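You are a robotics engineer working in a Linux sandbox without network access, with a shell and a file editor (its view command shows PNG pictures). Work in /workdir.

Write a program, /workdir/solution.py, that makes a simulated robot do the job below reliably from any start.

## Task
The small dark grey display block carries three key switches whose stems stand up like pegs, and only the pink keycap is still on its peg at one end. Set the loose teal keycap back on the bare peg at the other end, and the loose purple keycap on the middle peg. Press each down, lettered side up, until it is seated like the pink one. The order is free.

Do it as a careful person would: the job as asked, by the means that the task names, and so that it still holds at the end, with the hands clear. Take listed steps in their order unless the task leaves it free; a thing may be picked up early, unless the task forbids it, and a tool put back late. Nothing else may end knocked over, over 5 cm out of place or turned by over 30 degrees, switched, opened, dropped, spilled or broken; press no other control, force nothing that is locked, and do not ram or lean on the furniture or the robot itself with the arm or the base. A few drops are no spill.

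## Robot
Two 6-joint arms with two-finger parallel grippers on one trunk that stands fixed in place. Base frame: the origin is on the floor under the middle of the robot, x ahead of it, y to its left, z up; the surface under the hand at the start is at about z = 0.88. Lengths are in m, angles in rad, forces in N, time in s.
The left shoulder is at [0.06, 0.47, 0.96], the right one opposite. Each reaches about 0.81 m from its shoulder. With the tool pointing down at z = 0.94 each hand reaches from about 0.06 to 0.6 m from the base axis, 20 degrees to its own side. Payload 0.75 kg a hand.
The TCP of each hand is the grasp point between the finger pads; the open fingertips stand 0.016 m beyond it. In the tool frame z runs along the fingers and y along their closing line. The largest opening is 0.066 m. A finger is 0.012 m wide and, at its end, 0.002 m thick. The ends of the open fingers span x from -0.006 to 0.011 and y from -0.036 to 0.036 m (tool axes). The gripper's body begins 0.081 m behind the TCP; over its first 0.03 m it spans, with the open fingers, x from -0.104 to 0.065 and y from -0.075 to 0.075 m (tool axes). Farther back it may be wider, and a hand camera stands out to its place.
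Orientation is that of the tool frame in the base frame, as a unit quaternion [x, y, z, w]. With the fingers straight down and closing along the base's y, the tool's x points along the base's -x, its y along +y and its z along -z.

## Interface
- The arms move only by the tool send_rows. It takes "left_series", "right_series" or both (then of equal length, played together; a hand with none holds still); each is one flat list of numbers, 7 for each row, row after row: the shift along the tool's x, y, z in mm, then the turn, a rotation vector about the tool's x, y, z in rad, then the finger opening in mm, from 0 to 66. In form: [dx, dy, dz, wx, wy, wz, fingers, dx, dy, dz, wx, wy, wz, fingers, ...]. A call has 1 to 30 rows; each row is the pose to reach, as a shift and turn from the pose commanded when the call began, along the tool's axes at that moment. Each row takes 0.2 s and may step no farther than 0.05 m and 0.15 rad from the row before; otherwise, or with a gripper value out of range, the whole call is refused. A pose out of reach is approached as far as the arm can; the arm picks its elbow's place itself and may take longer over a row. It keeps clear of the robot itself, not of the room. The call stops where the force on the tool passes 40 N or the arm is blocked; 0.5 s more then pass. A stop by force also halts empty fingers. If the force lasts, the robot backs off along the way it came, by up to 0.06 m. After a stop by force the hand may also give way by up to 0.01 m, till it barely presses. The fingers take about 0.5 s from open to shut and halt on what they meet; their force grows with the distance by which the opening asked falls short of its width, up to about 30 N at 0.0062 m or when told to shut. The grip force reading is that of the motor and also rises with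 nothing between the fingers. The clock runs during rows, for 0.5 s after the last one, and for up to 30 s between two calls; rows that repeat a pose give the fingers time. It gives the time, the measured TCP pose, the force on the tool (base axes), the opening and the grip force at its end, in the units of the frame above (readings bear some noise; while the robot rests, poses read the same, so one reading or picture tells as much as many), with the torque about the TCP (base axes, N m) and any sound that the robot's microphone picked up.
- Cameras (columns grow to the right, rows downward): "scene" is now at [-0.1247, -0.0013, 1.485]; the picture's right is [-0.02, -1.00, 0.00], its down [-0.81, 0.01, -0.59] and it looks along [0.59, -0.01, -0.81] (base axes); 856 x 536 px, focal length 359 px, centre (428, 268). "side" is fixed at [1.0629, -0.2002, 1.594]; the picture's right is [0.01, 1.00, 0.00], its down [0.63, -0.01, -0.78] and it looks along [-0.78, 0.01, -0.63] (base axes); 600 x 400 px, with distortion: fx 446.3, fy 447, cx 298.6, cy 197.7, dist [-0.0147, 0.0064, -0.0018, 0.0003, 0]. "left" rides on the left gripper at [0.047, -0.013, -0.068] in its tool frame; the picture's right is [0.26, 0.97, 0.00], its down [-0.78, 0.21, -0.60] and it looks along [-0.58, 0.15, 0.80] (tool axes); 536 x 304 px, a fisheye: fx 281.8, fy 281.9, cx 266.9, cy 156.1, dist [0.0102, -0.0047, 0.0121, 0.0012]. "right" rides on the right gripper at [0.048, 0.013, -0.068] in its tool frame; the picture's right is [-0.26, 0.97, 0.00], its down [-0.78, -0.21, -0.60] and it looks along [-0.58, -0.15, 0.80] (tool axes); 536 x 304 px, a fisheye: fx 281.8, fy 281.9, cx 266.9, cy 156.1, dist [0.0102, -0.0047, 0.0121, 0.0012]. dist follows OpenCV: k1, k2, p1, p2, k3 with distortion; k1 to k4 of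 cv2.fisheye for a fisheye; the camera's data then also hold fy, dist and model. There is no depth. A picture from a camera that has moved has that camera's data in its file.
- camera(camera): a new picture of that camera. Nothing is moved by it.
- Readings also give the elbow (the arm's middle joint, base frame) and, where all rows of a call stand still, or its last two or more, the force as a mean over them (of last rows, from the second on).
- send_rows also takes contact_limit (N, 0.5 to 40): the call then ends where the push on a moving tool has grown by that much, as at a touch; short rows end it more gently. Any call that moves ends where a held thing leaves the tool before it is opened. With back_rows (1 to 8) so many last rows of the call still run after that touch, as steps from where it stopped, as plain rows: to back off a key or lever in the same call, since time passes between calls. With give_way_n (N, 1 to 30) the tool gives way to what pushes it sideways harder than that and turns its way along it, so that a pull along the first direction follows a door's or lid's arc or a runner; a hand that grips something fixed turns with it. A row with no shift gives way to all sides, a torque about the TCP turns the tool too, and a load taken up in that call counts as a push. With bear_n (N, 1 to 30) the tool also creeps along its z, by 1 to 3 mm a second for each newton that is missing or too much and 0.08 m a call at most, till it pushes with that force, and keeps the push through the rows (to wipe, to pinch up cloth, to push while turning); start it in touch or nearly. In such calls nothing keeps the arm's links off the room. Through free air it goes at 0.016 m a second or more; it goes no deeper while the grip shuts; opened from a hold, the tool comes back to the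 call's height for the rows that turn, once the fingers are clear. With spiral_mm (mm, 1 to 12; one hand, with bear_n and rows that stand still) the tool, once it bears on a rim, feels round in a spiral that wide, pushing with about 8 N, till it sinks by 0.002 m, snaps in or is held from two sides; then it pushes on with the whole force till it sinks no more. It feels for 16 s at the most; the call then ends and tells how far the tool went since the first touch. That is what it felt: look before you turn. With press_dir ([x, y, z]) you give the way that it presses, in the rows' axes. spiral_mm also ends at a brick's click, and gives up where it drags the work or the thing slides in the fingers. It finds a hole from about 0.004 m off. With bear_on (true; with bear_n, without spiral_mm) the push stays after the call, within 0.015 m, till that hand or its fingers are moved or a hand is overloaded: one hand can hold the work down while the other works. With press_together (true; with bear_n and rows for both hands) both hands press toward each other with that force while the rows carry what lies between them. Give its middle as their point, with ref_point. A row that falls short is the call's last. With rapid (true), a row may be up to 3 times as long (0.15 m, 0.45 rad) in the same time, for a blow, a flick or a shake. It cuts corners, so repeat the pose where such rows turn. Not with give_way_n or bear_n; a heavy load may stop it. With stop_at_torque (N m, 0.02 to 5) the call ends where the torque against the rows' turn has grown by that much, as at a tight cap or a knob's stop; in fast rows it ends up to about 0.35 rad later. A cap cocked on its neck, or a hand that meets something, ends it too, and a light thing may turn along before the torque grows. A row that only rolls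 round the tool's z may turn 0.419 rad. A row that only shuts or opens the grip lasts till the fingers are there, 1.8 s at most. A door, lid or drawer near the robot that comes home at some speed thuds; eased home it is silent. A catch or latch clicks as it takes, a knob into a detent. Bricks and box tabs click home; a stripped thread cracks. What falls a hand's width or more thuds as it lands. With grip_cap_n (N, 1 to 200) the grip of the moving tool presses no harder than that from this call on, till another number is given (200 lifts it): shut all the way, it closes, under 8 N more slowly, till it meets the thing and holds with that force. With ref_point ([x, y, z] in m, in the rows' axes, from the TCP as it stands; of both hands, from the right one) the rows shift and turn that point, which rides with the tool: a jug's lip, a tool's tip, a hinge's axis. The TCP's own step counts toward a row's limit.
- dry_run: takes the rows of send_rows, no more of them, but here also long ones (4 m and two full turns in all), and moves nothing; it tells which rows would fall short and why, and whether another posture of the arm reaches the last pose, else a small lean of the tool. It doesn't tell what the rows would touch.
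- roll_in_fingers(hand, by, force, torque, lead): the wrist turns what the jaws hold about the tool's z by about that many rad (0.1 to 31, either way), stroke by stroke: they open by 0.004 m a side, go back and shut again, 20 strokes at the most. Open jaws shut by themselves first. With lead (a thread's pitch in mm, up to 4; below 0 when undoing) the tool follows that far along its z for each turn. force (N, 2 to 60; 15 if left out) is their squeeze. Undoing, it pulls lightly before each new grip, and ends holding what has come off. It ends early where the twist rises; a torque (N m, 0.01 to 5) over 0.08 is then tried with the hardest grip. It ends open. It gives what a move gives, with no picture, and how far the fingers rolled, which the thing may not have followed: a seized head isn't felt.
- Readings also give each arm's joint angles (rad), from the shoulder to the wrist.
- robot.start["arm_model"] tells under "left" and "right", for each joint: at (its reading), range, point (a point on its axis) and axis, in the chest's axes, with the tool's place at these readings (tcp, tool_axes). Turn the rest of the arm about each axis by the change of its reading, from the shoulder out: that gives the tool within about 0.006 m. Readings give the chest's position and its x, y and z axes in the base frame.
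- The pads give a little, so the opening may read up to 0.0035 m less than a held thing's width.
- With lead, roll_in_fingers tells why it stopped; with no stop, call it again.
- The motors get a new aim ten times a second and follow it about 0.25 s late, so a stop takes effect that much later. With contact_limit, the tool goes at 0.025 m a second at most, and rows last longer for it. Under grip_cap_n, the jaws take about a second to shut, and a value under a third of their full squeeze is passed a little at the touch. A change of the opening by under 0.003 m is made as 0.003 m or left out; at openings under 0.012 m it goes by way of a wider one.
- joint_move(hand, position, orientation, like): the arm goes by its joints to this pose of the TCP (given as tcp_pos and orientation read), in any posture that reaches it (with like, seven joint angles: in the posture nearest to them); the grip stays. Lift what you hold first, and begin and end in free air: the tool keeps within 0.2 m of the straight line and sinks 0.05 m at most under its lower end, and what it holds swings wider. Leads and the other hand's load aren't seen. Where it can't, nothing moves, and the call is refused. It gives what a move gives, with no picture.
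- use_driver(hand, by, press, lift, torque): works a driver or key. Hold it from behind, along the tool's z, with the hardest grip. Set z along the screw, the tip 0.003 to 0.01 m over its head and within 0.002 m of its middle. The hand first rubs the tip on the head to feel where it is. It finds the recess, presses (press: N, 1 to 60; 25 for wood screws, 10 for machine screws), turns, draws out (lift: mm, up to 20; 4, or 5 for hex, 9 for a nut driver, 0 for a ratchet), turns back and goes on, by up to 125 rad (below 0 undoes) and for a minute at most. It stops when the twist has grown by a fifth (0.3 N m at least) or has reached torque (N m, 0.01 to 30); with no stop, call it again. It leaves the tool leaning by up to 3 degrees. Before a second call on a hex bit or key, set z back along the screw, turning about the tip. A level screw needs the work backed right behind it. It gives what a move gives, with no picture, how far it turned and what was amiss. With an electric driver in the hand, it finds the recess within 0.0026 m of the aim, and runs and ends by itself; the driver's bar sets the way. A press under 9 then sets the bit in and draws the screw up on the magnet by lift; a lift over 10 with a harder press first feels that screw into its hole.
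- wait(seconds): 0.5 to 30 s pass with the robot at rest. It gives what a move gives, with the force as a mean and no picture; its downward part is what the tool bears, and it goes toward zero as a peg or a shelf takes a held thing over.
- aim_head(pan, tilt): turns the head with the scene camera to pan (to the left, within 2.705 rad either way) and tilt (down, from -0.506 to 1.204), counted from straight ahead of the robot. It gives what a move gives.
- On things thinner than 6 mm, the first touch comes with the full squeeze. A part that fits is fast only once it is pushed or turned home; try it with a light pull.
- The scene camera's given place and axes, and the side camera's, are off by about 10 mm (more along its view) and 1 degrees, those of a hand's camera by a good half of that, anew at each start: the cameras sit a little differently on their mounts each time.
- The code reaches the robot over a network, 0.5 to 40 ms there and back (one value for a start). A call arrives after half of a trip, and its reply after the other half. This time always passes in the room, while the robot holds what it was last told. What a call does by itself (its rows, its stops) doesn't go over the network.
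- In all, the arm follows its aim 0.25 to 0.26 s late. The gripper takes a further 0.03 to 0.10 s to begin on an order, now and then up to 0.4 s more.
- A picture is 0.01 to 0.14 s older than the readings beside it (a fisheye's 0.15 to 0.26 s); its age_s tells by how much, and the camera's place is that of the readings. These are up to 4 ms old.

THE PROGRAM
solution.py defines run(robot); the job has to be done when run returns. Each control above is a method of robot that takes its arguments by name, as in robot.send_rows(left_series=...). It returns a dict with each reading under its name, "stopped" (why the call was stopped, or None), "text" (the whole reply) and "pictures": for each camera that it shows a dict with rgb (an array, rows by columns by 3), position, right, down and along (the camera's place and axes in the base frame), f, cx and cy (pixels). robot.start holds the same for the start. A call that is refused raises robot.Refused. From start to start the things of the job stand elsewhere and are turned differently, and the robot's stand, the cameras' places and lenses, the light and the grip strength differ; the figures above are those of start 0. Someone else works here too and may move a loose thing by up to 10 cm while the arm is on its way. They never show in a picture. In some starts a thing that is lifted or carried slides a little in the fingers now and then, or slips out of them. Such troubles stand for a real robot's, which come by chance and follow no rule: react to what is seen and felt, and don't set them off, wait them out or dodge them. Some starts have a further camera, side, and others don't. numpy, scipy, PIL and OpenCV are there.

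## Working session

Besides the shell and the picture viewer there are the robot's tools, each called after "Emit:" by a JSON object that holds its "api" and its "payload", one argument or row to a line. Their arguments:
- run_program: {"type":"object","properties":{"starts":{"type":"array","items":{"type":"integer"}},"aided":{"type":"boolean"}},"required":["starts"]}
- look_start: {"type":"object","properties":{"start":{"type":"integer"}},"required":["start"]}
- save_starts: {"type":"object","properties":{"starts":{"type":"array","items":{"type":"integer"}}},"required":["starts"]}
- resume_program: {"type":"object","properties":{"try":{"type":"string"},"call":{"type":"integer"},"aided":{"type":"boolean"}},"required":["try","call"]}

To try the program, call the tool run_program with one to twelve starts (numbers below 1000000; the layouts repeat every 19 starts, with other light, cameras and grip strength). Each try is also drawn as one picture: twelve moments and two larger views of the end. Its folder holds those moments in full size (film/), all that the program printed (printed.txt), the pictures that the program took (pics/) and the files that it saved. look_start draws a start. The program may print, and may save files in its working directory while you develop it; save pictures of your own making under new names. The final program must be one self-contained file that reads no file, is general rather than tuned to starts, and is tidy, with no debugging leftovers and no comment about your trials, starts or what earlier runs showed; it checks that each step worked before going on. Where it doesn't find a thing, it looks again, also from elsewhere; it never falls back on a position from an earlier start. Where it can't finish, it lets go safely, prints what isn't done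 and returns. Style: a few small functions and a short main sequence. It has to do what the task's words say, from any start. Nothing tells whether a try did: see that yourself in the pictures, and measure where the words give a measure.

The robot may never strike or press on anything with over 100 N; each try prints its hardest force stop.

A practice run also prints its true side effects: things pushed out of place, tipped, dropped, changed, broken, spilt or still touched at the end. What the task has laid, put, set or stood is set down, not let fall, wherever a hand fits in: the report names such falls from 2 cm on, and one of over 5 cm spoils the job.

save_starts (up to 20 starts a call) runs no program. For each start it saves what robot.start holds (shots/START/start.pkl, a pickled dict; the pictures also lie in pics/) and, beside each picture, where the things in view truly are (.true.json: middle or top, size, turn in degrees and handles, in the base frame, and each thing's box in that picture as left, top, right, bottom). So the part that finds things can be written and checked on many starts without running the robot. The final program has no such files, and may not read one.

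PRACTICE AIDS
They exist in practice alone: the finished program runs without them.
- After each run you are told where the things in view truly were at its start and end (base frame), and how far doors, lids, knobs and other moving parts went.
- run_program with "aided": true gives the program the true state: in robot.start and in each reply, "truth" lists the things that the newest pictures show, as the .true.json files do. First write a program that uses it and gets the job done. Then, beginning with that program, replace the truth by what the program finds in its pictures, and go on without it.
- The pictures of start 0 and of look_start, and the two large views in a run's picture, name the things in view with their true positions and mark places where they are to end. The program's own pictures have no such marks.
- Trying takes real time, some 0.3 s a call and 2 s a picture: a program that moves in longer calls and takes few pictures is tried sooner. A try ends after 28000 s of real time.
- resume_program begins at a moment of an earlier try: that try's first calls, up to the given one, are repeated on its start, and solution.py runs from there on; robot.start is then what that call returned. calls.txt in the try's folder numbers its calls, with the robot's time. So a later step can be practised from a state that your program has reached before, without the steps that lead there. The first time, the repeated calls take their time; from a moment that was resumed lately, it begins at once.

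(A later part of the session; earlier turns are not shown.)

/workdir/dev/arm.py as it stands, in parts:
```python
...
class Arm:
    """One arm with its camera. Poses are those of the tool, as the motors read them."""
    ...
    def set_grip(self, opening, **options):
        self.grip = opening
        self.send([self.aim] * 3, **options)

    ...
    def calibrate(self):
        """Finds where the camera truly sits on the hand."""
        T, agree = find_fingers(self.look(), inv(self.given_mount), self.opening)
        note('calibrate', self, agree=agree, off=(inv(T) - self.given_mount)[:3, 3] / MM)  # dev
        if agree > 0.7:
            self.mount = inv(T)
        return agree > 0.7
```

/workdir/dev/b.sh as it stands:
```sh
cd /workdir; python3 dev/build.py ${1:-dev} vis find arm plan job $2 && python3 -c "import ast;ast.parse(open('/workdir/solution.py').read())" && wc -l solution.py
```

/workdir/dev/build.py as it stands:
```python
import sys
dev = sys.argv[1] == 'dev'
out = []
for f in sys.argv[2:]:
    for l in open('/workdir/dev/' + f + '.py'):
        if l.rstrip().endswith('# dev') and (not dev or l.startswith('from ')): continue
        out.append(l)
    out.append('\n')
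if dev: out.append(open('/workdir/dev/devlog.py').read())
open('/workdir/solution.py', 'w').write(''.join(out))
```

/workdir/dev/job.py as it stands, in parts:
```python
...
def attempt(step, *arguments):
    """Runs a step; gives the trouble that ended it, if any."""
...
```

```bash
cd /workdir/dev; cat job.py devlog.py res.py
```

```text
from plan import *  # dev

HOVER, OVER = 8 * MM, 22 * MM


def park(arm):
    arm.travel(shift(0.33, 0.36 if arm.side == 'left' else -0.36, 1.06) @ upright(0), 0.09)


def views(robot, arms):
    """Pictures of the bench from one place after another."""
    for pan, tilt in ((0, 0.95), (0.25, 0.8), (-0.25, 0.8)):
        robot.aim_head(pan=pan, tilt=tilt)
        time.sleep(0.3)
        yield View(robot.camera(camera='scene')['pictures']['scene'])
    if 'side' in robot.start['pictures']:
        yield View(robot.camera(camera='side')['pictures']['side'])
    for arm in arms:
        for x, y in ((0.36, 0.1), (0.46, 0.2), (0.28, 0.05)):
            arm.travel(shift(x, y if arm.side == 'left' else -y, 1.0) @ upright(0), 0.09)
            yield arm.look()
        park(arm)


def survey(robot, arms, capped, colour):
    """Rough poses of the block and of the loose caps; looks on till it has the block and the cap of this colour."""
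    block, caps = None, {}
    for view in views(robot, arms):
        if block is None:
            found, score = spot_block(view, capped)
            block = found if score > 0.75 else None
        for name in set(PEGS) - capped - set(caps):
            for point, _, _ in blobs(view, name, BENCH + 4 * MM)[:1]:
                caps[name] = shift(*point[:2], BENCH)
        note('survey', view=view, block=None if block is None else to_vector(block), caps={k: np.round(v[:2, 3], 3).tolist() for k, v in caps.items()})  # dev
        if block is not None and colour in caps:
            return block, caps
    raise Trouble('the block was not found' if block is None else 'it was not found')


def inspect(arms, colour, rough):
    """Looks at a cap from above with the nearer hand; gives that hand, the cap's place and its roll."""
    arm = min(arms, key=lambda arm: norm(rough[:3, 3] - arm.points[1]))
    facing = rough @ turn(z=arm.posture(rough @ upright(0))[0] / 2)
    arm.travel(shift(z=CLEAR) @ facing @ grasp(0), CLEAR)
    view = arm.look()
    for roll, yaws, least in ((0, (0, 22, 45, -22), 0.6), (UPSIDE_DOWN, (0, 22, 45, -22), 0.8), (ON_SIDE, range(0, 360, 30), 0.75)):
        cap, agree = fit_loose_cap(view, colour, facing, roll, yaws)
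        note('cap', arm, T=cap, roll=roll, agree=float(agree), v=None if cap is None else to_vector(cap) / np.r_[[MM] * 3, [DEG] * 3])  # dev
        if agree > least and norm(cap[:3, 3] - rough[:3, 3]) < 45 * MM:
            return arm, cap, roll
    raise Trouble('it was not seen lying flat where it had been')


def corrected(T, rough, cap):
    """A pose from the survey as a hand would see it, going by a cap that both have seen."""
    return pose((cap @ turn(z=-heading(cap)))[:3, :3] @ T[:3, :3], T[:3, 3] + cap[:3, 3] - rough[:3, 3])


class Hold:
    """A cap in the fingers: where it came from, how it looks and where it sits in the tool's frame."""

    def __init__(self, arm, colour, cap, view):
        self.arm, self.colour, self.source = arm, colour, cap
        self.likeness = Likeness(view, inv(view.pose) @ cap, colour)
        for force in (3, 5):
            arm.set_grip(0, grip_cap_n=force)
        self.width, self.gripped = arm.opening, inv(arm.tool) @ cap
        self.gripped[1, 3] = 0
        self.gripped = self.pose = self.gripped @ turn(z=-np.arctan2(self.gripped[1, 0], self.gripped[1, 1]))
        if not 9 * MM < arm.opening < 19 * MM:
            raise Trouble('the fingers did not close on it')

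    def look(self):
        """Takes a picture and measures the cap anew; as its sides slope, the opening tells how far it has slid down."""
        view, arm = self.arm.look(), self.arm
        expected = self.gripped @ shift(z=(arm.opening - self.width) / 0.6)
        T, likeness = self.likeness.find(view, inv(arm.mount) @ expected)
        note('held', arm, held=arm.mount @ T, like=float(likeness), op=arm.opening / MM, d=to_vector(inv(self.gripped) @ arm.mount @ T) / np.r_[[MM] * 3, [DEG] * 3])  # dev
        if likeness < 0.7 or not 9 * MM < arm.opening < 19 * MM:
            raise Trouble('it was not in the fingers as it should be')
        self.pose = arm.mount @ T
        view.blockers.append((T, CAP))
        return view

    def tool_at(self, target, height):
        return target @ shift(z=height) @ inv(self.pose)


def line_up(arm, place, held, across, angle):
    """Gives the drop once the shoulder will let a pose of the hand down on this place; till then it moves the hand nearer."""
    miss, slant = to_vector(inv(place) @ arm.tool @ held), arm.slant(place[:3, 3])
    aside = norm(miss[:2] - miss[2] * (slant @ place[:3, :2]))
    note('aside', aside=aside / MM, miss=miss / np.r_[[MM] * 3, [DEG] * 3])  # dev
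    if aside < across and -1.5 * MM < miss[2] < 13 * MM and norm(miss[3:]) < angle:
        return miss[2]
    if aside > 20 * MM:
        arm.travel(place @ shift(z=OVER) @ inv(held), CLEAR)
    else:
        height = HOVER + 4 * MM * (aside > 4 * MM or miss[2] > 25 * MM)
        arm.settle(shift(*slant * height) @ place @ shift(z=height) @ inv(held), 0.85 * across + aside / 10, 3 * MM)


def pick(carry, colour):
    """Brings the fingers round the cap by sight and grips it."""
    arm, cap = carry.arm, carry.source
    arm.set_grip(OPEN)
    arm.travel(shift(z=35 * MM) @ cap @ carry.grip, CLEAR)
    for step in range(10):
        view = arm.look()
        seen, agree = fit_loose_cap(view, colour, cap, carry.roll, (0, 15, -15))
        note('cap', arm, T=seen, roll=carry.roll, agree=float(agree), v=None if seen is None else to_vector(seen) / np.r_[[MM] * 3, [DEG] * 3])  # dev
        if seen is not None and not carry.roll:
            seen = nearest_turn(seen, cap)
        if seen is None or norm(seen[:3, 3] - cap[:3, 3]) > 30 * MM or abs(wrap(heading(seen) - heading(cap))) > 20 * DEG:
            raise Trouble('it no longer lay as it had')
        cap = seen
        drop = line_up(arm, cap, inv(carry.grip), (1.6 + 0.15 * step) * MM, (3 + 0.3 * step) * DEG)
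        if drop is not None and drop < (0.8 + 0.05 * step) * MM:
            return Hold(arm, colour, cap, view)
        if drop is not None:
            arm.sink(drop)
    raise Trouble('the fingers did not come to lie round it')


def let_go(arm):
    arm.relax()
    arm.set_grip(28)
    arm.move(shift(z=35 * MM) @ arm.tool)


def bare(view, spot):
    """Whether the picture shows nothing but bench round this spot."""
    steps = np.arange(-20, 21, 2) * MM
    points = apply(inv(view.pose) @ spot, [(x, y, 0) for x in steps for y in steps])
    points = points[view.shows(points)]
    return len(points) > 100 and sample(view.map('bench'), view.project(points)[None]).mean() > 0.85


def set_down(hold, spot):
    """Sets the cap on a bare place at or beside this spot, feeling for the bench."""
    arm = hold.arm
    for x, y in ((0, 0), (0.05, 0), (0, 0.05), (0, -0.05), (0.05, 0.05), (0.05, -0.05)):
        place = shift(x, y) @ spot
        arm.travel(hold.tool_at(place, CLEAR), CLEAR + 5 * MM)
        view = arm.look()
        view.blockers.append((inv(arm.mount), Solid('cap', [(0, -10, 20, -11, 11), (26, -10, 20, -11, 11)])))
        note('bare', bare=bare(view, place))  # dev
        if bare(view, place):
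            break
    arm.settle(hold.tool_at(place, 10 * MM), 3 * MM, 3 * MM)
    for depth in (18, 12, 12, 12):
        if arm.lower(depth * MM) < (depth - 4) * MM:
            break


def sight(hold, block, capped, span):
    """The block's pose, from the same picture in which the held cap is measured."""
    view = hold.look()
    found, agree = track_block(view, block, capped, span)
    if agree < 0.6:
        spotted, _ = spot_block(view, capped)
        found, agree = track_block(view, block if spotted is None else spotted, capped, 14 * MM)
    note('sight', hold.arm, block=found, capped=list(capped), agree=float(agree), b=found[:3, 3] / MM)  # dev
    if agree < 0.6:
        raise Trouble('the block was not seen where it had been')
    return found


def hover(hold, block, place, capped):
    """Brings the cap by sight over its place on the block; gives the block's pose and the drop."""
    arm = hold.arm
    arm.travel(hold.tool_at(block @ place, OVER), CLEAR)
    for step in range(10):
        block = sight(hold, block, capped, 14 * MM if step < 2 else 4 * MM)
        if strain(arm, hold.tool_at(block @ place, 0)) > 25:
            raise Trouble('its peg was out of this hand\'s reach')
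        drop = line_up(arm, block @ place, hold.pose, (0.7 + 0.1 * step) * MM, (3 + 0.3 * step) * DEG)
        if drop is not None:
            return block, drop
    raise Trouble('it could not be lined up with its peg')


def press_on(hold, block, place, capped):
    """Presses the cap on its peg, harder by steps, till it snaps home; gives the block's pose."""
    arm = hold.arm
    for _ in range(4):
        block, drop = hover(hold, block, place, capped)
        arm.lower(drop + 1 * MM)
        arm.set_grip(0, grip_cap_n=15)
        for force in (10, 5, 4):
            arm.bear(force)
            if arm.snapped:
                note('snapped', force=force, miss=to_vector(inv(sight(hold, block, capped, 4 * MM) @ place) @ arm.tool @ hold.pose) / np.r_[[MM] * 3, [DEG] * 3])  # dev
                return block
        note('nosnap', miss=to_vector(inv(sight(hold, block, capped, 4 * MM) @ place) @ arm.tool @ hold.pose) / np.r_[[MM] * 3, [DEG] * 3])  # dev
        arm.relax()
    raise Trouble('it did not snap on')


def seen_seated(arm, colour, block, capped):
    """Whether the cap, let go, sits on its peg as the pink one does."""
    view = arm.look()
    block, agree = track_block(view, block, capped, 8 * MM)
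    expected = inv(view.pose) @ block @ seat(colour)
    T, fits = fit(view, expected, [CAP], np.r_[[2 * MM] * 3, [3 * DEG] * 3], (2, 1.5))
    miss = to_vector(inv(expected) @ T)
    note('check', arm, block=block, capped=list(capped), agree=float(agree), fits=float(fits), miss=miss / np.r_[[MM] * 3, [DEG] * 3], clear=float(read_legend(view, T, colour)[1]))  # dev
    return min(agree, fits) > 0.6 and norm(miss[:3]) < 3 * MM and norm(miss[3:]) < 6 * DEG


def carry_cap(robot, arms, colour, capped):
    """One carry of a cap: onto its peg, or to a spot on the bench to right it or to pass it to the other hand."""
    block, caps = survey(robot, arms, capped, colour)
    rough = caps.pop(colour)
    looker, cap, roll = inspect(arms, colour, rough)
    seen, others = pose(block[:3, :3], corrected(block, rough, cap)[:3, 3]), list(caps.values())
    carry = plan_roll(arms, cap, roll, seen, others) if roll else plan_carry(arms, cap, seen @ seat(colour), seen, others)
    note('plan', side=carry.arm.side, cost=carry.cost, lean=np.arcsin((carry.grip)[0, 2]) / DEG, roll=np.array([carry.roll, carry.end_roll]) / DEG, yaws=np.array([heading(carry.source), heading(carry.target)]) / DEG, to=carry.target[:3, 3] / MM)  # dev
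    arm = carry.arm
    if arm is not looker:
        park(looker)
    hold = pick(carry, colour)
    spot, arm.snapped = hold.source, False
    try:
        if carry.target[2, 3] < seen[2, 3] + 15 * MM:
            spot = corrected(carry.target, cap, hold.source)
            hold.pose = hold.pose @ resting(carry.roll) @ inv(resting(carry.end_roll))
        else:
            block = press_on(hold, corrected(block, rough, hold.source), inv(seen) @ carry.target, capped)
    finally:
        if arm.snapped:
            capped.add(colour)
        elif arm.opening > 9 * MM:
            set_down(hold, spot)
        let_go(arm)
    if arm.snapped and not seen_seated(arm, colour, block, capped):
        raise Trouble('it snapped on but was not seen seated')


def withdraw(arm):
    if arm.grip == 0:
        let_go(arm)
    park(arm)


def attempt(step, *arguments):
    """Runs a step; gives the trouble that ended it, if any."""
    try:
        step(*arguments)
    except Trouble as trouble:
        note('trouble', what=str(trouble))  # dev
        return trouble


def run(robot):
    arms, capped, troubles = [Arm(robot, 'left'), Arm(robot, 'right')], {'pink'}, {}
    for arm in arms:
        attempt(park, arm)
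        arm.calibrate()
    for colour in ['teal', 'purple'] * 10:
        if colour not in capped:
            troubles[colour] = attempt(carry_cap, robot, arms, colour, capped)
            for arm in arms:
                attempt(withdraw, arm)
    for colour, trouble in troubles.items():
        if trouble or colour not in capped:
            print(f'Not done: the {colour} cap; {trouble or "it is still loose"}.')
import pickle as _pickle, time as _time
_LOG = []
def note(tag, arm=None, **k):
    e = dict(tag=tag, **k)
    if arm is not None:
        e.update(side=arm.side, tool=arm.tool.copy(), aim=arm.aim.copy(), mount=arm.mount.copy(), opening=arm.opening, joints=arm.joints.copy(),
                 reply={a: b for a, b in arm.reply.items() if a not in ('pictures', 'truth')})
    if 'view' in e:
        v = e['view']
        e['view'] = dict(rgb=v.image.astype('uint8'), pose=v.pose.copy(), focal=v.focal, centre=v.centre, fisheye=v.fisheye)
    _LOG.append(e)
    show = {a: (np.round(b, 2).tolist() if isinstance(b, (np.ndarray, float)) else b) for a, b in k.items() if a not in ('view', 'truth', 'capped') and not (isinstance(b, np.ndarray) and b.shape == (4, 4))}
    line = '%d %s' % (len(_LOG) - 1, tag)
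    if tag == 'send':
        r, s = arm.reply, arm.side
        line += ' %s t%.1f p%s lag%s F%s op%.1f g%s %s' % (s[0], r['clock'], np.round(arm.tool[:3, 3] * 1000, 1).tolist(), np.round((arm.tool - arm.aim)[:3, 3] * 1000, 1).tolist(), r[s + '_ft_force'], arm.opening * 1000, r[s + '_gripper_force'], r['stopped'] or '')
        extra = {a: b for a, b in r.items() if not a.startswith(('left', 'right', 'chest', 'head')) and a not in ('pictures', 'truth', 'text', 'clock', 'stopped')}
        show = {**show['options'], **extra}
    with open('log.txt', 'a') as f: f.write(line + ' ' + (str(show).replace("'", '') if show else '') + '\n')
def _save():
    _pickle.dump(_LOG, open('log.pkl', 'wb'))
_run = run
def run(robot):
    try:
        _run(robot)
    finally:
        _save()
import sys,glob,re
for run in sys.argv[1:]:
    for d in sorted(glob.glob('/workdir/runs/%s_*'%run),key=lambda d:int(d.split('start')[1])):
        L=open(d+'/log.txt').read().split('\n')
        out=[]
        n={'cap':0,'sight':0}
        for l in L:
            w=l.split(' ',2)
            if len(w)<2: continue
            if w[1] in n: n[w[1]]+=1
            if w[1]=='plan':
                m=re.search(r'side: (\w)\w+, cost: ([\d.]+), lean: ([-\d.]+).*to: \[.*, ([\d.]+)\]',l); out.append('| %s:%s c%.1f l%d%s'%(w[0],m[1],float(m[2]),float(m[3]),' relay' if float(m[4])<895 else '')); n={'cap':0,'sight':0}
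            if w[1] in('snapped','nosnap'):
                out.append('%s(p%d,a%d,F%s)'%(w[1],n['cap'],n['sight'],(re.search(r'force: (\d+)',l) or '  ')[1]))
            if w[1]=='check':
                m=re.search(r'agree: ([\d.]+), fits: ([\d.]+), miss: (\[.*\])',l); v=eval(m[3]); out.append('chk %s %s %.1f/%.1f'%(m[1],m[2],sum(x*x for x in v[:3])**.5,sum(x*x for x in v[3:])**.5))
            if w[1]=='trouble': out.append('TROUBLE@%s %s'%(w[0],w[2][7:70]))
        print(d.split('/')[-1],' '.join(out))
```

```bash
cd /workdir; sh dev/b.sh dev; ls runs | tail -30; sed -n 80,110p runs/022_start13/calls.txt | cut -c1-200; python3 dev/res.py 023; cat dev/sl.sh
```

```text
1082 solution.py
013_start3
014_start0
014_start1
014_start3
015_start0
016_start0
017_start1
018_start1
018_start5
018_start6
019_start1
019_start3
019_start4
019_start6
020_start3
021_start3
022_start10
022_start11
022_start13
022_start14
022_start15
022_start16
022_start17
022_start18
022_start7
022_start9
023_start10
023_start13
023_start17
023_start3
80 120.3 s camera
81 123.2 s send_rows
82 124.3 s send_rows
83 125.4 s send_rows
84 126.4 s wait
85 126.5 s camera
86 127.9 s send_rows
87 131.7 s send_rows
88 132.7 s send_rows
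89 133.4 s send_rows
90 134.7 s send_rows
91 136.0 s send_rows
92 142.6 s send_rows
93 144.3 s send_rows
94 145.3 s aim_head
95 145.6 s camera
96 151.0 s send_rows
97 152.0 s wait
98 152.0 s camera
99 153.5 s send_rows
100 154.6 s send_rows
101 159.8 s send_rows
102 160.8 s aim_head
103 161.1 s camera
104 166.7 s send_rows
105 167.7 s wait
106 167.7 s camera
107 169.2 s send_rows
108 170.3 s send_rows
109 175.4 s send_rows
110 176.5 s aim_head
023_start3 | 10:l c0.3 l4 TROUBLE@63 stopped in row 8 (left hand): the held thing left the tool; the | 71:r c0.9 l0 TROUBLE@100 stopped in row 4 (right hand): the held thing left the tool; th TROUBLE@109 it was not seen lying lettered side up} | 117:r c0.9 l0 snapped(p6,a4,F10) chk 0.92 0.96 0.5/0.4 TROUBLE@201 it was not seen lying lettered side up} TROUBLE@209 it was not seen lying lettered side up} TROUBLE@217 it was not seen lying lettered side up} TROUBLE@225 it was not seen lying lettered side up} TROUBLE@233 it was not seen lying lettered side up} TROUBLE@241 it was not seen lying lettered side up} TROUBLE@249 it was not seen lying lettered side up} TROUBLE@257 it was not seen lying lettered side up}
023_start10 | 11:l c0.4 l0 snapped(p5,a4,F10) chk 0.82 0.9 1.8/4.1 | 90:r c3.2 l12 snapped(p4,a3,F10) chk 0.82 0.95 0.5/0.5
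023_start13 | 10:l c0.8 l4 snapped(p3,a4,F10) chk 0.96 0.95 0.7/0.4 | 74:l c6.8 l24 snapped(p3,a4,F10) chk 0.89 0.79 1.3/2.9
023_start17 | 11:l c0.2 l0 snapped(p4,a4,F10) chk 0.88 0.92 1.3/0.8 | 84:l c2.6 l12 snapped(p4,a3,F10) chk 0.87 0.93 0.7/0.9
# short log
for r in "$@"; do for d in /workdir/runs/$r*; do echo "== $d"; grep -v "^[0-9]* \(look\|settle\|send\)" $d/log.txt | cut -c1-170; done; done
```

```bash
cd /workdir; cut -c1-160 runs/023_start3/calls.txt | head -80; grep -n -i "trouble" runs/023_start3/log.txt | head
```

```text
1 4.3 s send_rows
2 5.3 s wait
3 5.3 s camera
4 10.6 s send_rows
5 11.6 s wait
6 11.6 s camera
7 13.0 s aim_head
8 13.3 s camera
9 17.5 s send_rows
10 18.5 s wait
11 18.5 s camera
12 20.4 s send_rows
13 22.3 s send_rows
14 23.2 s send_rows
15 24.2 s wait
16 24.2 s camera
17 26.5 s send_rows
18 28.3 s send_rows
19 29.3 s wait
20 29.3 s camera
21 31.5 s send_rows
22 32.5 s wait
23 32.5 s camera
24 34.3 s send_rows
25 35.0 s send_rows
26 35.7 s send_rows
27 36.4 s send_rows
28 37.4 s wait
29 37.4 s camera
30 39.9 s send_rows
31 40.9 s wait
32 40.9 s camera
33 42.7 s send_rows
34 43.4 s send_rows
35 44.3 s send_rows
36 45.3 s wait
37 45.4 s camera
38 48.7 s send_rows
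39 49.8 s send_rows
40 50.8 s wait
41 50.8 s camera
42 52.3 s send_rows
43 56.9 s send_rows
44 57.9 s wait
45 57.9 s camera
46 62.1 s send_rows
47 62.9 s send_rows
48 64.2 s send_rows
49 65.7 s send_rows
50 72.3 s send_rows
51 73.6 s send_rows
52 74.5 s send_rows
53 75.5 s aim_head
54 75.8 s camera
55 81.4 s send_rows
56 82.4 s wait
57 82.4 s camera
58 84.3 s send_rows
59 87.3 s send_rows
60 88.2 s send_rows
61 89.2 s wait
62 89.2 s camera
63 91.5 s send_rows
64 93.3 s send_rows
65 94.3 s wait
66 94.3 s camera
67 96.2 s send_rows
68 96.9 s send_rows
69 97.6 s send_rows
70 98.6 s wait
71 98.6 s camera
72 101.4 s send_rows
73 102.5 s send_rows
74 103.5 s wait
75 103.5 s camera
76 105.4 s send_rows
77 106.1 s send_rows
78 107.4 s send_rows
79 108.5 s send_rows
80 109.4 s send_rows
64:63 trouble {what: stopped in row 8 (left hand): the held thing left the tool; the commanded pose is now the measured one}
101:100 trouble {what: stopped in row 4 (right hand): the held thing left the tool; the commanded pose is now the measured one}
110:109 trouble {what: it was not seen lying lettered side up}
202:201 trouble {what: it was not seen lying lettered side up}
210:209 trouble {what: it was not seen lying lettered side up}
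218:217 trouble {what: it was not seen lying lettered side up}
226:225 trouble {what: it was not seen lying lettered side up}
234:233 trouble {what: it was not seen lying lettered side up}
242:241 trouble {what: it was not seen lying lettered side up}
250:249 trouble {what: it was not seen lying lettered side up}
```

```bash
cd /workdir; sed -n 80,105p runs/023_start3/calls.txt; sed -n 92,112p runs/023_start3/log.txt | cut -c1-200
```

```text
80 109.4 s send_rows
81 110.4 s send_rows
82 116.9 s send_rows
83 118.6 s send_rows
84 119.6 s aim_head
85 119.9 s camera
86 124.9 s send_rows
87 125.9 s wait
88 125.9 s camera
89 127.6 s send_rows
90 132.6 s send_rows
91 133.5 s send_rows
92 134.5 s aim_head
93 134.8 s camera
94 140.4 s send_rows
95 141.5 s wait
96 141.5 s camera
97 143.0 s send_rows
98 146.0 s send_rows
99 147.1 s send_rows
100 148.1 s wait
101 148.1 s camera
102 150.6 s send_rows
103 152.3 s send_rows
104 153.3 s wait
105 153.3 s camera
91 aside {aside: 1.69, miss: [1.07, 1.3, 0.06, 0.32, 0.67, -0.02]}
92 send r t101.4 p[379.7, -68.2, 899.9] lag[1.7, 1.4, 2.4] F[-6.7, -8.5, 0.1] op16.3 g4.9  {grip_cap_n: 3}
93 send r t102.5 p[379.7, -68.1, 899.9] lag[1.7, 1.5, 2.4] F[-6.1, -7.4, 1.5] op16.3 g5.0  {grip_cap_n: 5}
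94 look 
95 held {like: 0.98, op: 16.3, d: [0.38, -0.01, 0.01, -1.22, 0.55, 0.21]}
96 send r t105.4 p[380.2, -66.4, 939.1] lag[0.0, 0.0, 0.0] F[-4.2, -6.1, -2.9] op0.2 g0.1 stopped in row 4 (right hand): the held thing left the tool; the commanded pose is now the measured one {stopp
97 send r t106.1 p[380.5, -66.8, 937.9] lag[1.0, -0.0, -5.6] F[12.6, 15.4, 4.2] op0.2 g0.0  
98 send r t107.4 p[380.6, -66.9, 937.9] lag[1.1, -0.1, -5.6] F[6.7, 8.2, 1.7] op28.3 g0.0  
99 send r t108.5 p[380.0, -67.5, 970.2] lag[-0.5, -0.5, -16.2] F[-0.8, 0.2, -7.4] op28.3 g0.0  
100 trouble {what: stopped in row 4 (right hand): the held thing left the tool; the commanded pose is now the measured one}
101 send l t109.4 p[327.2, 361.3, 1059.3] lag[-4.3, 2.3, -0.3] F[-9.6, 5.4, -5.0] op28.1 g0.0  
102 send r t110.4 p[379.1, -67.9, 986.1] lag[-0.8, -0.4, -5.6] F[-8.5, -9.9, -7.3] op28.3 g0.1  
103 send r t116.9 p[337.9, -301.3, 1050.1] lag[2.0, 2.9, -2.5] F[11.4, 7.5, 2.9] op28.3 g0.0  
104 send r t118.6 p[326.8, -362.1, 1064.6] lag[2.1, 1.9, -2.1] F[11.4, 5.9, 4.6] op28.3 g0.0  
105 survey {block: [0.31, -0.0, 0.88, 0.0, -0.0, -2.83], caps: {purple: [0.379, -0.07], teal: [0.386, 0.097]}}
106 send l t124.9 p[387.5, 94.1, 950.6] lag[-1.6, 1.2, 3.2] F[-13.0, 16.5, -4.3] op28.1 g0.0  
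107 look 
108 cap {agree: 0.72, clear: 0.21, v: [386.49, 105.4, 889.75, 1.22, 1.48, -102.3]}
109 trouble {what: it was not seen lying lettered side up}
110 send l t127.6 p[386.8, 94.1, 983.3] lag[-0.5, -0.1, -17.1] F[-0.1, -0.7, -8.3] op28.1 g0.1  
111 send l t132.6 p[327.0, 362.8, 1062.1] lag[2.4, -0.9, -4.6] F[11.7, -5.8, 3.9] op28.1 g0.1  
```

Emit:
{"api": "resume_program", "payload": {
  "try": "022_start13",
  "call": 93
}}

```text
start 13: the program crashed; ended at 144 s after 0 calls; force stops 0; side effects: cap holder/cap2 tipped; picture: runs/024_start13/film.png
truly, at the start (base frame, m): keycap display block middle [0.462, 0.068, 0.893], turned -58.0 degrees; keycap middle [0.4, 0.15, 0.884], turned -90.0 degrees; keycap middle [0.38, -0.07, 0.884], turned -90.0 degrees; keycap middle [0.479, 0.041, 0.911], turned -58.0 degrees; divider strip middle [0.65, 0.193, 0.881], turned -91.0 degrees; red test key middle [0.55, -0.386, 0.915], slid to -0.0 (shut 0.0, open 0.004); number-pad switch plate middle [0.7, 0.044, 0.881], turned -89.0 degrees; five-light frame plate middle [0.664, 0.39, 0.882], turned -91.0 degrees; yellow test key middle [0.55, -0.41, 0.915], slid to -0.0 (shut 0.0, open 0.004)
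truly, at the end (base frame, m): keycap display block middle [0.462, 0.069, 0.893], turned -59.0 degrees; red test key middle [0.55, -0.386, 0.915], slid to -0.0 (shut 0.0, open 0.004); yellow test key middle [0.55, -0.41, 0.915], slid to -0.0 (shut 0.0, open 0.004); green test key middle [0.55, -0.434, 0.915], slid to -0.0 (shut 0.0, open 0.004); blue test key middle [0.55, -0.458, 0.915], slid to -0.0 (shut 0.0, open 0.004); key tester middle [0.58, -0.43, 0.894], turned -90.0 degrees; keycap middle [0.445, 0.096, 0.911], turned -58.0 degrees; key tester switch middle [0.598, -0.474, 0.908], turned to 9.0 degrees (shut 9.0, open -9.0); aluminium offcut middle [0.502, 0.615, 0.881], turned -26.0 degrees; five-light frame plate middle [0.664, 0.39, 0.882], turned -91.0 degrees; keycap middle [0.333, -0.047, 0.888], turned -32.0 degrees; brown-stem key switch middle [0.547, -0.598, 0.892], turned -96.0 degrees; switch tray middle [0.565, -0.6, 0.889], turned -88.0 degrees; keycap middle [0.478, 0.041, 0.911], turned -59.0 degrees; blue-stem key switch middle [0.546, -0.64, 0.892], turned -71.0 degrees; divider strip middle [0.65, 0.193, 0.881], turned -91.0 degrees
truly, parts that move: red test key slides from 0 (shut) to 4 (open) mm: -0 at the start, -0 to -0 on the way, -0 at the end; yellow test key slides from 0 (shut) to 4 (open) mm: -0 at the start, -0 to -0 on the way, -0 at the end; green test key slides from 0 (shut) to 4 (open) mm: -0 at the start, -0 to -0 on the way, -0 at the end; blue test key slides from 0 (shut) to 4 (open) mm: -0 at the start, -0 to -0 on the way, -0 at the end; key tester switch turns from 9 (shut) to -9 (open) degrees: 9 at the start, 9 to 9 on the way, 9 at the end
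Traceback (most recent call last):
  File "solution.py", line 1080, in run
    _run(robot)
    ~~~~^^^^^^^
  File "solution.py", line 1043, in run
    arms, capped, troubles = [Arm(robot, 'left'), Arm(robot, 'right')], {'pink'}, {}
                              ~~~^^^^^^^^^^^^^^^
  File "solution.py", line 546, in __init__
    self.given_mount = self.mount = inv(self.tool) @ View(start['pictures'][side]).pose
                                                          ~~~~~~~~~~~~~~~~~^^^^^^
KeyError: 'left'
```

```bash
cd /workdir/dev; cat build.py; cat > r1.py <<'EOF'
from job import *  # dev
DONE = {'pink', 'teal'}
def run(robot):
    robot.start['pictures'] = {s: robot.camera(camera=s)['pictures'][s] for s in ('left', 'right')}
    arms, capped, troubles = [Arm(robot, 'left'), Arm(robot, 'right')], set(DONE), {}
    for arm in arms:
        arm.aim = arm.tool
        arm.set_grip(66)
        attempt(park, arm)
        arm.calibrate()
    for colour in ['teal', 'purple'] * 4:
        if colour not in capped:
            troubles[colour] = attempt(carry_cap, robot, arms, colour, capped)
            for arm in arms:
                attempt(withdraw, arm)
    print(troubles, capped)
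EOF
sh b.sh dev r1
```

```text
import sys
dev = sys.argv[1] == 'dev'
out = []
for f in sys.argv[2:]:
    for l in open('/workdir/dev/' + f + '.py'):
        if l.rstrip().endswith('# dev') and (not dev or l.startswith('from ')): continue
        out.append(l)
    out.append('\n')
if dev: out.append(open('/workdir/dev/devlog.py').read())
open('/workdir/solution.py', 'w').write(''.join(out))
1098 solution.py
```

Emit:
{"api": "resume_program", "payload": {
  "try": "022_start13",
  "call": 93
}}

```text
start 13: the program ran to its end; ended at 362 s after 147 calls; force stops 0; side effects: none; picture: runs/025_start13/film.png
truly, at the start (base frame, m): keycap display block middle [0.462, 0.068, 0.893], turned -58.0 degrees; keycap middle [0.4, 0.15, 0.884], turned -90.0 degrees; keycap middle [0.38, -0.07, 0.884], turned -90.0 degrees; keycap middle [0.479, 0.041, 0.911], turned -58.0 degrees; divider strip middle [0.65, 0.193, 0.881], turned -91.0 degrees; red test key middle [0.55, -0.386, 0.915], slid to -0.0 (shut 0.0, open 0.004); number-pad switch plate middle [0.7, 0.044, 0.881], turned -89.0 degrees; five-light frame plate middle [0.664, 0.39, 0.882], turned -91.0 degrees; yellow test key middle [0.55, -0.41, 0.915], slid to -0.0 (shut 0.0, open 0.004)
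truly, at the end (base frame, m): keycap display block middle [0.463, 0.068, 0.893], turned -59.0 degrees; red test key middle [0.55, -0.386, 0.915], slid to -0.0 (shut 0.0, open 0.004); yellow test key middle [0.55, -0.41, 0.915], slid to -0.0 (shut 0.0, open 0.004); green test key middle [0.55, -0.434, 0.915], slid to -0.0 (shut 0.0, open 0.004); blue test key middle [0.55, -0.458, 0.915], slid to -0.0 (shut 0.0, open 0.004); key tester middle [0.58, -0.43, 0.894], turned -90.0 degrees; keycap middle [0.446, 0.096, 0.911], turned -58.0 degrees; key tester switch middle [0.598, -0.474, 0.908], turned to 9.0 degrees (shut 9.0, open -9.0); keycap middle [0.463, 0.068, 0.911], turned -59.0 degrees; aluminium offcut middle [0.502, 0.615, 0.881], turned -26.0 degrees; five-light frame plate middle [0.664, 0.39, 0.882], turned -91.0 degrees; switch tray middle [0.565, -0.6, 0.889], turned -88.0 degrees; keycap middle [0.479, 0.041, 0.911], turned -59.0 degrees; divider strip middle [0.65, 0.193, 0.881], turned -91.0 degrees; keycap middle [0.667, -0.571, 0.888], turned -82.0 degrees
truly, parts that move: red test key slides from 0 (shut) to 4 (open) mm: -0 at the start, -0 to -0 on the way, -0 at the end; yellow test key slides from 0 (shut) to 4 (open) mm: -0 at the start, -0 to -0 on the way, -0 at the end; green test key slides from 0 (shut) to 4 (open) mm: -0 at the start, -0 to -0 on the way, -0 at the end; blue test key slides from 0 (shut) to 4 (open) mm: -0 at the start, -0 to -0 on the way, -0 at the end; key tester switch turns from 9 (shut) to -9 (open) degrees: 9 at the start, 9 to 9 on the way, 9 at the end
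{'purple': None} {'purple', 'teal', 'pink'}
```

```bash
cd /workdir; sh dev/sl.sh 025
```

```text
== /workdir/runs/025_start13
3 calibrate {agree: 1.0, off: [2.93, -1.9, -2.26]}
7 calibrate {agree: 1.0, off: [-0.02, 5.24, -3.29]}
8 survey {block: [0.46, 0.06, 0.88, 0.0, 0.0, -0.99], caps: {purple: [0.329, -0.054]}}
11 cap {T: None, roll: 0, agree: 0.0, v: None}
12 cap {T: None, roll: 3.14, agree: 0.0, v: None}
13 cap {roll: 1.86, agree: 0.98, v: [331.16, -46.82, 876.22, 2.03, -6.77, 58.26]}
14 plan {side: right, cost: 1.52, lean: -20.0, roll: [106.4, 50.4], yaws: [58.42, 135.0], to: [331.16, -60.0, 876.22]}
19 cap {roll: 1.86, agree: 0.92, v: [330.79, -47.11, 877.17, 2.48, -6.97, 58.28]}
20 aside {aside: 2.1, miss: [4.89, -2.03, 34.91, -0.68, -2.81, -0.16]}
26 cap {roll: 1.86, agree: 0.97, v: [331.23, -47.64, 874.12, 0.18, -4.0, 58.1]}
27 aside {aside: 0.58, miss: [1.94, -0.27, 14.5, 0.33, -3.71, 0.08]}
31 cap {roll: 1.86, agree: 0.94, v: [331.01, -47.91, 874.15, -0.08, -3.66, 57.52]}
32 aside {aside: 0.93, miss: [0.64, -0.03, 9.25, -0.1, -0.69, 0.52]}
38 sunk {miss: -0.15}
40 cap {roll: 1.86, agree: 0.88, v: [331.09, -48.16, 873.09, -0.53, -3.72, 57.95]}
41 aside {aside: 1.21, miss: [-1.01, -0.25, 0.98, 0.39, 0.03, 0.13]}
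50 sunk {miss: 0.78}
52 cap {roll: 1.86, agree: 0.87, v: [331.05, -48.11, 872.79, -0.18, -3.29, 58.13]}
53 aside {aside: 1.44, miss: [-1.14, -0.59, 0.99, -0.16, 0.0, 0.03]}
61 bare {bare: np.True_}
72 survey {block: [0.46, 0.06, 0.88, 0.0, 0.0, -0.99], caps: {purple: [0.321, -0.076]}}
75 cap {roll: 0, agree: 0.83, v: [331.13, -67.16, 876.27, -1.56, -0.74, 132.03]}
76 plan {side: right, cost: 0.34, lean: 0.0, roll: [0.0, 0.0], yaws: [132.03, 45.0], to: [331.13, -30.0, 876.27]}
81 cap {roll: 0, agree: 0.82, v: [331.35, -67.23, 876.68, -1.43, -0.4, 132.29]}
82 aside {aside: 9.41, miss: [-3.08, 2.52, 34.55, -0.45, 0.69, -0.35]}
86 cap {roll: 0, agree: 0.9, v: [331.33, -67.37, 877.24, 0.48, -0.56, 132.58]}
87 aside {aside: 0.97, miss: [-0.44, -1.38, 10.85, -0.62, 1.65, -0.58]}
94 sunk {miss: 0.25}
96 cap {roll: 0, agree: 0.89, v: [331.17, -67.64, 877.52, 0.47, -0.93, 131.75]}
97 aside {aside: 0.61, miss: [-0.54, -0.27, -0.21, 0.84, 1.91, 0.09]}
104 bare {bare: np.True_}
114 survey {block: [0.46, 0.06, 0.88, 0.0, 0.0, -0.99], caps: {purple: [0.322, -0.04]}}
117 cap {roll: 0, agree: 0.83, v: [331.78, -31.98, 876.44, -0.94, -1.54, 45.06]}
118 plan {side: left, cost: 2.17, lean: 12.0, roll: [0.0, 0.0], yaws: [-44.95, -57.0], to: [465.01, 69.26, 903.34]}
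125 cap {roll: 0, agree: 0.91, v: [330.18, -38.2, 881.53, -0.59, -1.82, 41.9]}
126 aside {aside: 10.33, miss: [-0.65, 8.35, 29.07, -0.04, 0.03, 3.37]}
136 cap {roll: 0, agree: 0.9, v: [329.73, -38.48, 881.56, -1.22, -1.36, 41.51]}
137 aside {aside: 1.65, miss: [2.9, -1.29, 11.56, 0.76, 0.22, 0.52]}
141 sunk {miss: -1.44}
143 cap {roll: 0, agree: 0.89, v: [329.22, -38.56, 881.56, -1.06, -1.35, 41.98]}
144 aside {aside: 1.8, miss: [1.61, 0.14, -1.46, 0.85, 1.13, 0.1]}
150 held {like: 0.99, op: 16.8, d: [0.49, 0.06, 0.06, -0.22, 0.47, -0.81]}
151 sight {agree: 0.96, b: [462.2, 67.09, 880.87]}
152 aside {aside: 4.47, miss: [5.43, 2.97, 19.58, -0.94, 0.74, 3.48]}
158 held {like: 0.99, op: 16.8, d: [0.51, 0.06, 0.05, -0.21, 0.35, -0.77]}
159 sight {agree: 0.94, b: [461.77, 66.88, 880.91]}
160 aside {aside: 0.97, miss: [0.78, 1.21, 9.59, -0.24, 0.25, 0.42]}
164 held {like: 0.99, op: 16.8, d: [0.55, 0.06, 0.04, -0.15, 0.14, -0.85]}
165 sight {agree: 0.89, b: [461.89, 66.63, 881.0]}
166 aside {aside: 0.41, miss: [0.74, 0.64, 10.18, -0.09, -0.25, -0.14]}
171 held {like: 0.97, op: 16.3, d: [0.82, 0.08, -0.7, -1.52, 1.57, -1.01]}
172 sight {agree: 0.83, b: [462.53, 65.88, 880.54]}
173 snapped {force: 10, miss: [0.48, 0.08, -0.9, -1.47, 1.95, -0.15]}
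178 check {agree: 0.93, fits: 0.9, miss: [0.1, -0.62, -1.45, 0.6, 0.01, 0.02], clear: 0.88}
```

View /workdir/runs/025_start13/film.png

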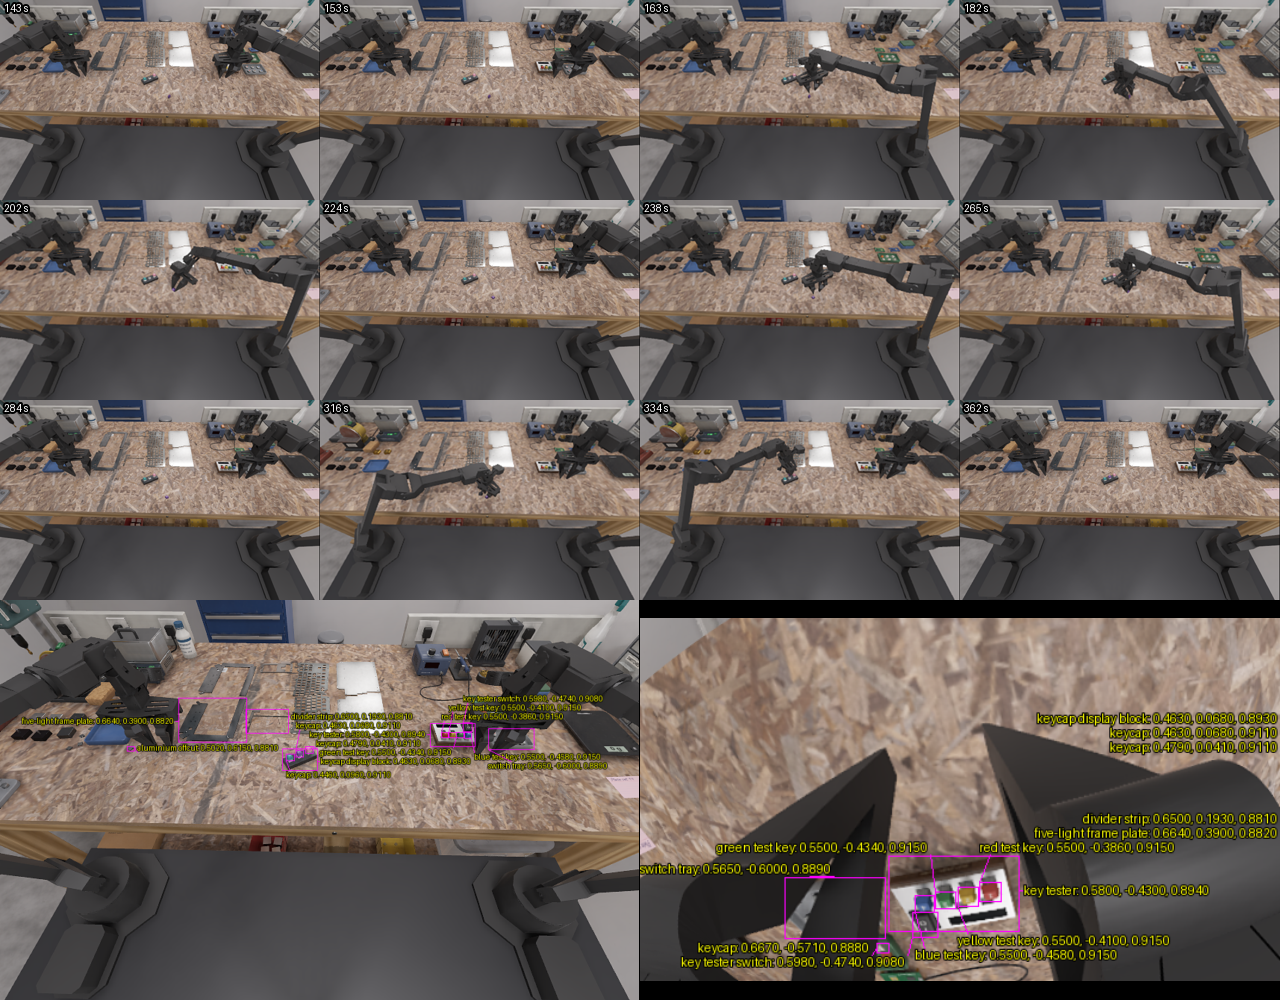

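```bash
cd /workdir/dev; sed -i "s/^DONE = .*/DONE = {'pink'}/" r1.py; sed -i "s/\* 4:/* 6:/" r1.py; sh b.sh dev r1
```

```text
1098 solution.py
```

Emit:
{"api": "resume_program", "payload": {
  "try": "023_start3",
  "call": 83
}}

```text
start 3: the program ran to its end; ended at 618 s after 354 calls; force stops 0; side effects: cap holder/cap tipped; picture: runs/026_start3/film.png
truly, at the start (base frame, m): keycap display block middle [0.312, -0.003, 0.893], turned -163.0 degrees; keycap middle [0.281, -0.013, 0.911], turned -163.0 degrees; keycap middle [0.4, 0.15, 0.884], turned -90.0 degrees; keycap middle [0.38, -0.07, 0.884], turned -90.0 degrees; divider strip middle [0.65, 0.193, 0.881], turned -91.0 degrees; red test key middle [0.55, -0.386, 0.915], slid to -0.0 (shut 0.0, open 0.004); number-pad switch plate middle [0.7, 0.044, 0.881], turned -89.0 degrees; yellow test key middle [0.55, -0.41, 0.915], slid to -0.0 (shut 0.0, open 0.004); five-light frame plate middle [0.664, 0.391, 0.882], turned -91.0 degrees
truly, at the end (base frame, m): keycap display block middle [0.312, -0.003, 0.893], turned -163.0 degrees; red test key middle [0.55, -0.386, 0.915], slid to -0.0 (shut 0.0, open 0.004); yellow test key middle [0.55, -0.41, 0.915], slid to -0.0 (shut 0.0, open 0.004); green test key middle [0.55, -0.434, 0.915], slid to -0.0 (shut 0.0, open 0.004); blue test key middle [0.55, -0.458, 0.915], slid to -0.0 (shut 0.0, open 0.004); key tester middle [0.58, -0.43, 0.894], turned -90.0 degrees; key tester switch middle [0.598, -0.474, 0.908], turned to 9.0 degrees (shut 9.0, open -9.0); red-stem key switch middle [0.547, -0.565, 0.892], turned -66.0 degrees; aluminium offcut middle [0.502, 0.615, 0.881], turned -26.0 degrees; brown-stem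 key switch middle [0.547, -0.597, 0.892], turned -96.0 degrees; red-stem key switch middle [0.585, -0.562, 0.892], turned -91.0 degrees; five-light frame plate middle [0.664, 0.391, 0.882], turned -91.0 degrees; switch tray middle [0.565, -0.6, 0.889], turned -88.0 degrees; keycap middle [0.394, 0.027, 0.887], turned -178.0 degrees; keycap middle [0.282, -0.012, 0.911], turned -163.0 degrees; brown-stem key switch middle [0.584, -0.6, 0.892], turned -66.0 degrees
truly, parts that move: red test key slides from 0 (shut) to 4 (open) mm: -0 at the start, -0 to -0 on the way, -0 at the end; yellow test key slides from 0 (shut) to 4 (open) mm: -0 at the start, -0 to -0 on the way, -0 at the end; green test key slides from 0 (shut) to 4 (open) mm: -0 at the start, -0 to -0 on the way, -0 at the end; blue test key slides from 0 (shut) to 4 (open) mm: -0 at the start, -0 to -0 on the way, -0 at the end; key tester switch turns from 9 (shut) to -9 (open) degrees: 9 at the start, 9 to 9 on the way, 9 at the end
{'teal': None, 'purple': None} {'pink', 'purple'}
```

```bash
cd /workdir; sh dev/sl.sh 026 | grep -v "aside\|sunk\|T: None" | cut -c1-150 | awk '!/ cap /|| p!="cap" {print} {p=$2}' | head -90
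```

```text
== /workdir/runs/026_start3
3 calibrate {agree: 1.0, off: [-5.64, -7.78, 1.74]}
7 calibrate {agree: 1.0, off: [-2.17, -2.74, -7.08]}
8 survey {block: [0.31, -0.0, 0.88, 0.0, -0.0, -2.83], caps: {teal: [0.386, 0.096], purple: [0.379, -0.07]}}
12 cap {roll: 3.14, agree: 0.99, v: [386.26, 105.48, 881.56, 0.93, 0.19, -12.38]}
13 plan {side: left, cost: 2.2, lean: 36.0, roll: [-180.0, -112.0], yaws: [-12.38, 0.0], to: [372.47, 120.0, 881.56]}
18 cap {roll: -3.14, agree: 0.79, v: [388.43, 100.53, 883.56, 2.35, -1.0, -13.22]}
76 bare {bare: False}
79 bare {bare: False}
82 bare {bare: False}
85 bare {bare: False}
88 bare {bare: False}
91 bare {bare: False}
104 survey {block: [0.31, -0.0, 0.88, 0.0, -0.0, -2.83], caps: {teal: [0.425, 0.054], purple: [0.38, -0.07]}}
107 cap {roll: 0, agree: 0.86, v: [374.3, -71.47, 880.26, 1.91, 2.11, 0.29]}
108 plan {side: right, cost: 0.9, lean: 0.0, roll: [0.0, 0.0], yaws: [90.26, 18.0], to: [306.9, -5.01, 907.16]}
113 cap {roll: 0, agree: 0.91, v: [376.02, -71.97, 881.4, 2.42, 3.08, 0.16]}
142 held {like: 0.98, op: 16.8, d: [-0.35, -0.04, 0.05, 0.92, 2.78, 0.42]}
143 sight {agree: 0.91, b: [307.12, -6.24, 883.11]}
150 held {like: 0.99, op: 16.8, d: [-0.14, -0.02, 0.03, 1.02, 1.46, 0.08]}
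151 sight {agree: 0.92, b: [307.49, -6.89, 881.93]}
157 held {like: 0.97, op: 16.1, d: [0.39, -0.04, -1.11, 2.15, 2.37, 0.2]}
158 sight {agree: 0.91, b: [308.37, -6.94, 882.25]}
159 snapped {force: 10, miss: [0.62, -0.13, -2.05, -0.0, 0.12, 0.19]}
164 check {agree: 0.92, fits: 0.89, miss: [-0.01, 0.1, -0.29, 0.03, 0.32, 0.08], clear: 0.84}
168 survey {block: [0.31, -0.0, 0.88, 0.0, 0.0, -2.88], caps: {teal: [0.425, 0.054]}}
173 cap {roll: 1.86, agree: 0.96, v: [426.22, 63.19, 884.1, 2.93, 0.04, -167.92]}
174 plan {side: left, cost: 1.38, lean: -20.0, roll: [106.4, 50.4], yaws: [-167.94, 0.0], to: [373.79, 120.0, 884.1]}
180 cap {roll: 1.86, agree: 0.76, v: [430.76, 61.53, 888.64, 5.38, -0.87, -167.63]}
230 bare {bare: np.True_}
241 survey {block: [0.31, -0.0, 0.88, 0.0, 0.0, -2.88], caps: {teal: [0.371, 0.116]}}
244 cap {roll: 0, agree: 0.82, v: [373.72, 126.94, 883.09, -1.12, -2.95, 170.36]}
245 plan {side: left, cost: 1.41, lean: 4.0, roll: [0.0, 0.0], yaws: [-99.6, 15.0], to: [347.14, 14.86, 909.99]}
250 cap {roll: 0, agree: 0.82, v: [374.3, 126.21, 880.84, -0.38, -3.57, 169.99]}
275 held {like: 0.9, op: 16.8, d: [1.03, 0.15, -0.24, -17.15, 0.37, -1.33]}
276 sight {agree: 0.83, b: [315.78, 4.99, 884.1]}
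281 bare {bare: np.True_}
288 trouble {what: "its peg was out of this hands reach"}
292 survey {block: [0.31, -0.0, 0.88, 0.0, 0.0, -2.88], caps: {teal: [0.368, 0.119]}}
295 cap {roll: 0, agree: 0.83, v: [371.07, 129.59, 882.53, -1.0, -4.47, 169.51]}
296 plan {side: left, cost: 1.41, lean: 4.0, roll: [0.0, 0.0], yaws: [-100.42, 15.0], to: [347.37, 14.71, 909.43]}
301 cap {roll: 0, agree: 0.82, v: [371.3, 128.71, 881.21, -0.1, -4.61, 169.97]}
327 trouble {what: stopped in row 1 (left hand): the held thing left the tool; the commanded pose is now the measured one}
333 survey {block: [0.31, -0.0, 0.88, 0.0, 0.0, -2.88], caps: {teal: [0.368, 0.118]}}
336 cap {roll: 0, agree: 0.81, v: [372.34, 129.15, 880.85, 1.41, 3.76, -161.36]}
337 plan {side: left, cost: 0.94, lean: 4.0, roll: [0.0, 0.0], yaws: [-161.44, -75.0], to: [348.04, 14.96, 907.75]}
342 cap {roll: 0, agree: 0.83, v: [372.35, 127.09, 881.21, 2.33, 3.93, -161.43]}
372 trouble {what: stopped in row 22 (left hand): the held thing left the tool; the commanded pose is now the measured one}
376 survey {block: [0.31, -0.0, 0.88, 0.0, 0.0, -2.88], caps: {teal: [0.335, 0.056]}}
380 cap {roll: 3.14, agree: 0.97, v: [336.55, 65.26, 882.29, -0.47, -1.05, -12.5]}
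381 plan {side: left, cost: 2.25, lean: 36.0, roll: [-180.0, -112.0], yaws: [-12.5, 0.0], to: [344.89, 90.0, 882.29]}
386 cap {roll: -3.14, agree: 0.84, v: [338.73, 60.28, 885.14, 2.03, -1.01, -11.86]}
416 bare {bare: False}
419 bare {bare: False}
422 bare {bare: False}
425 bare {bare: False}
428 bare {bare: False}
431 bare {bare: False}
```

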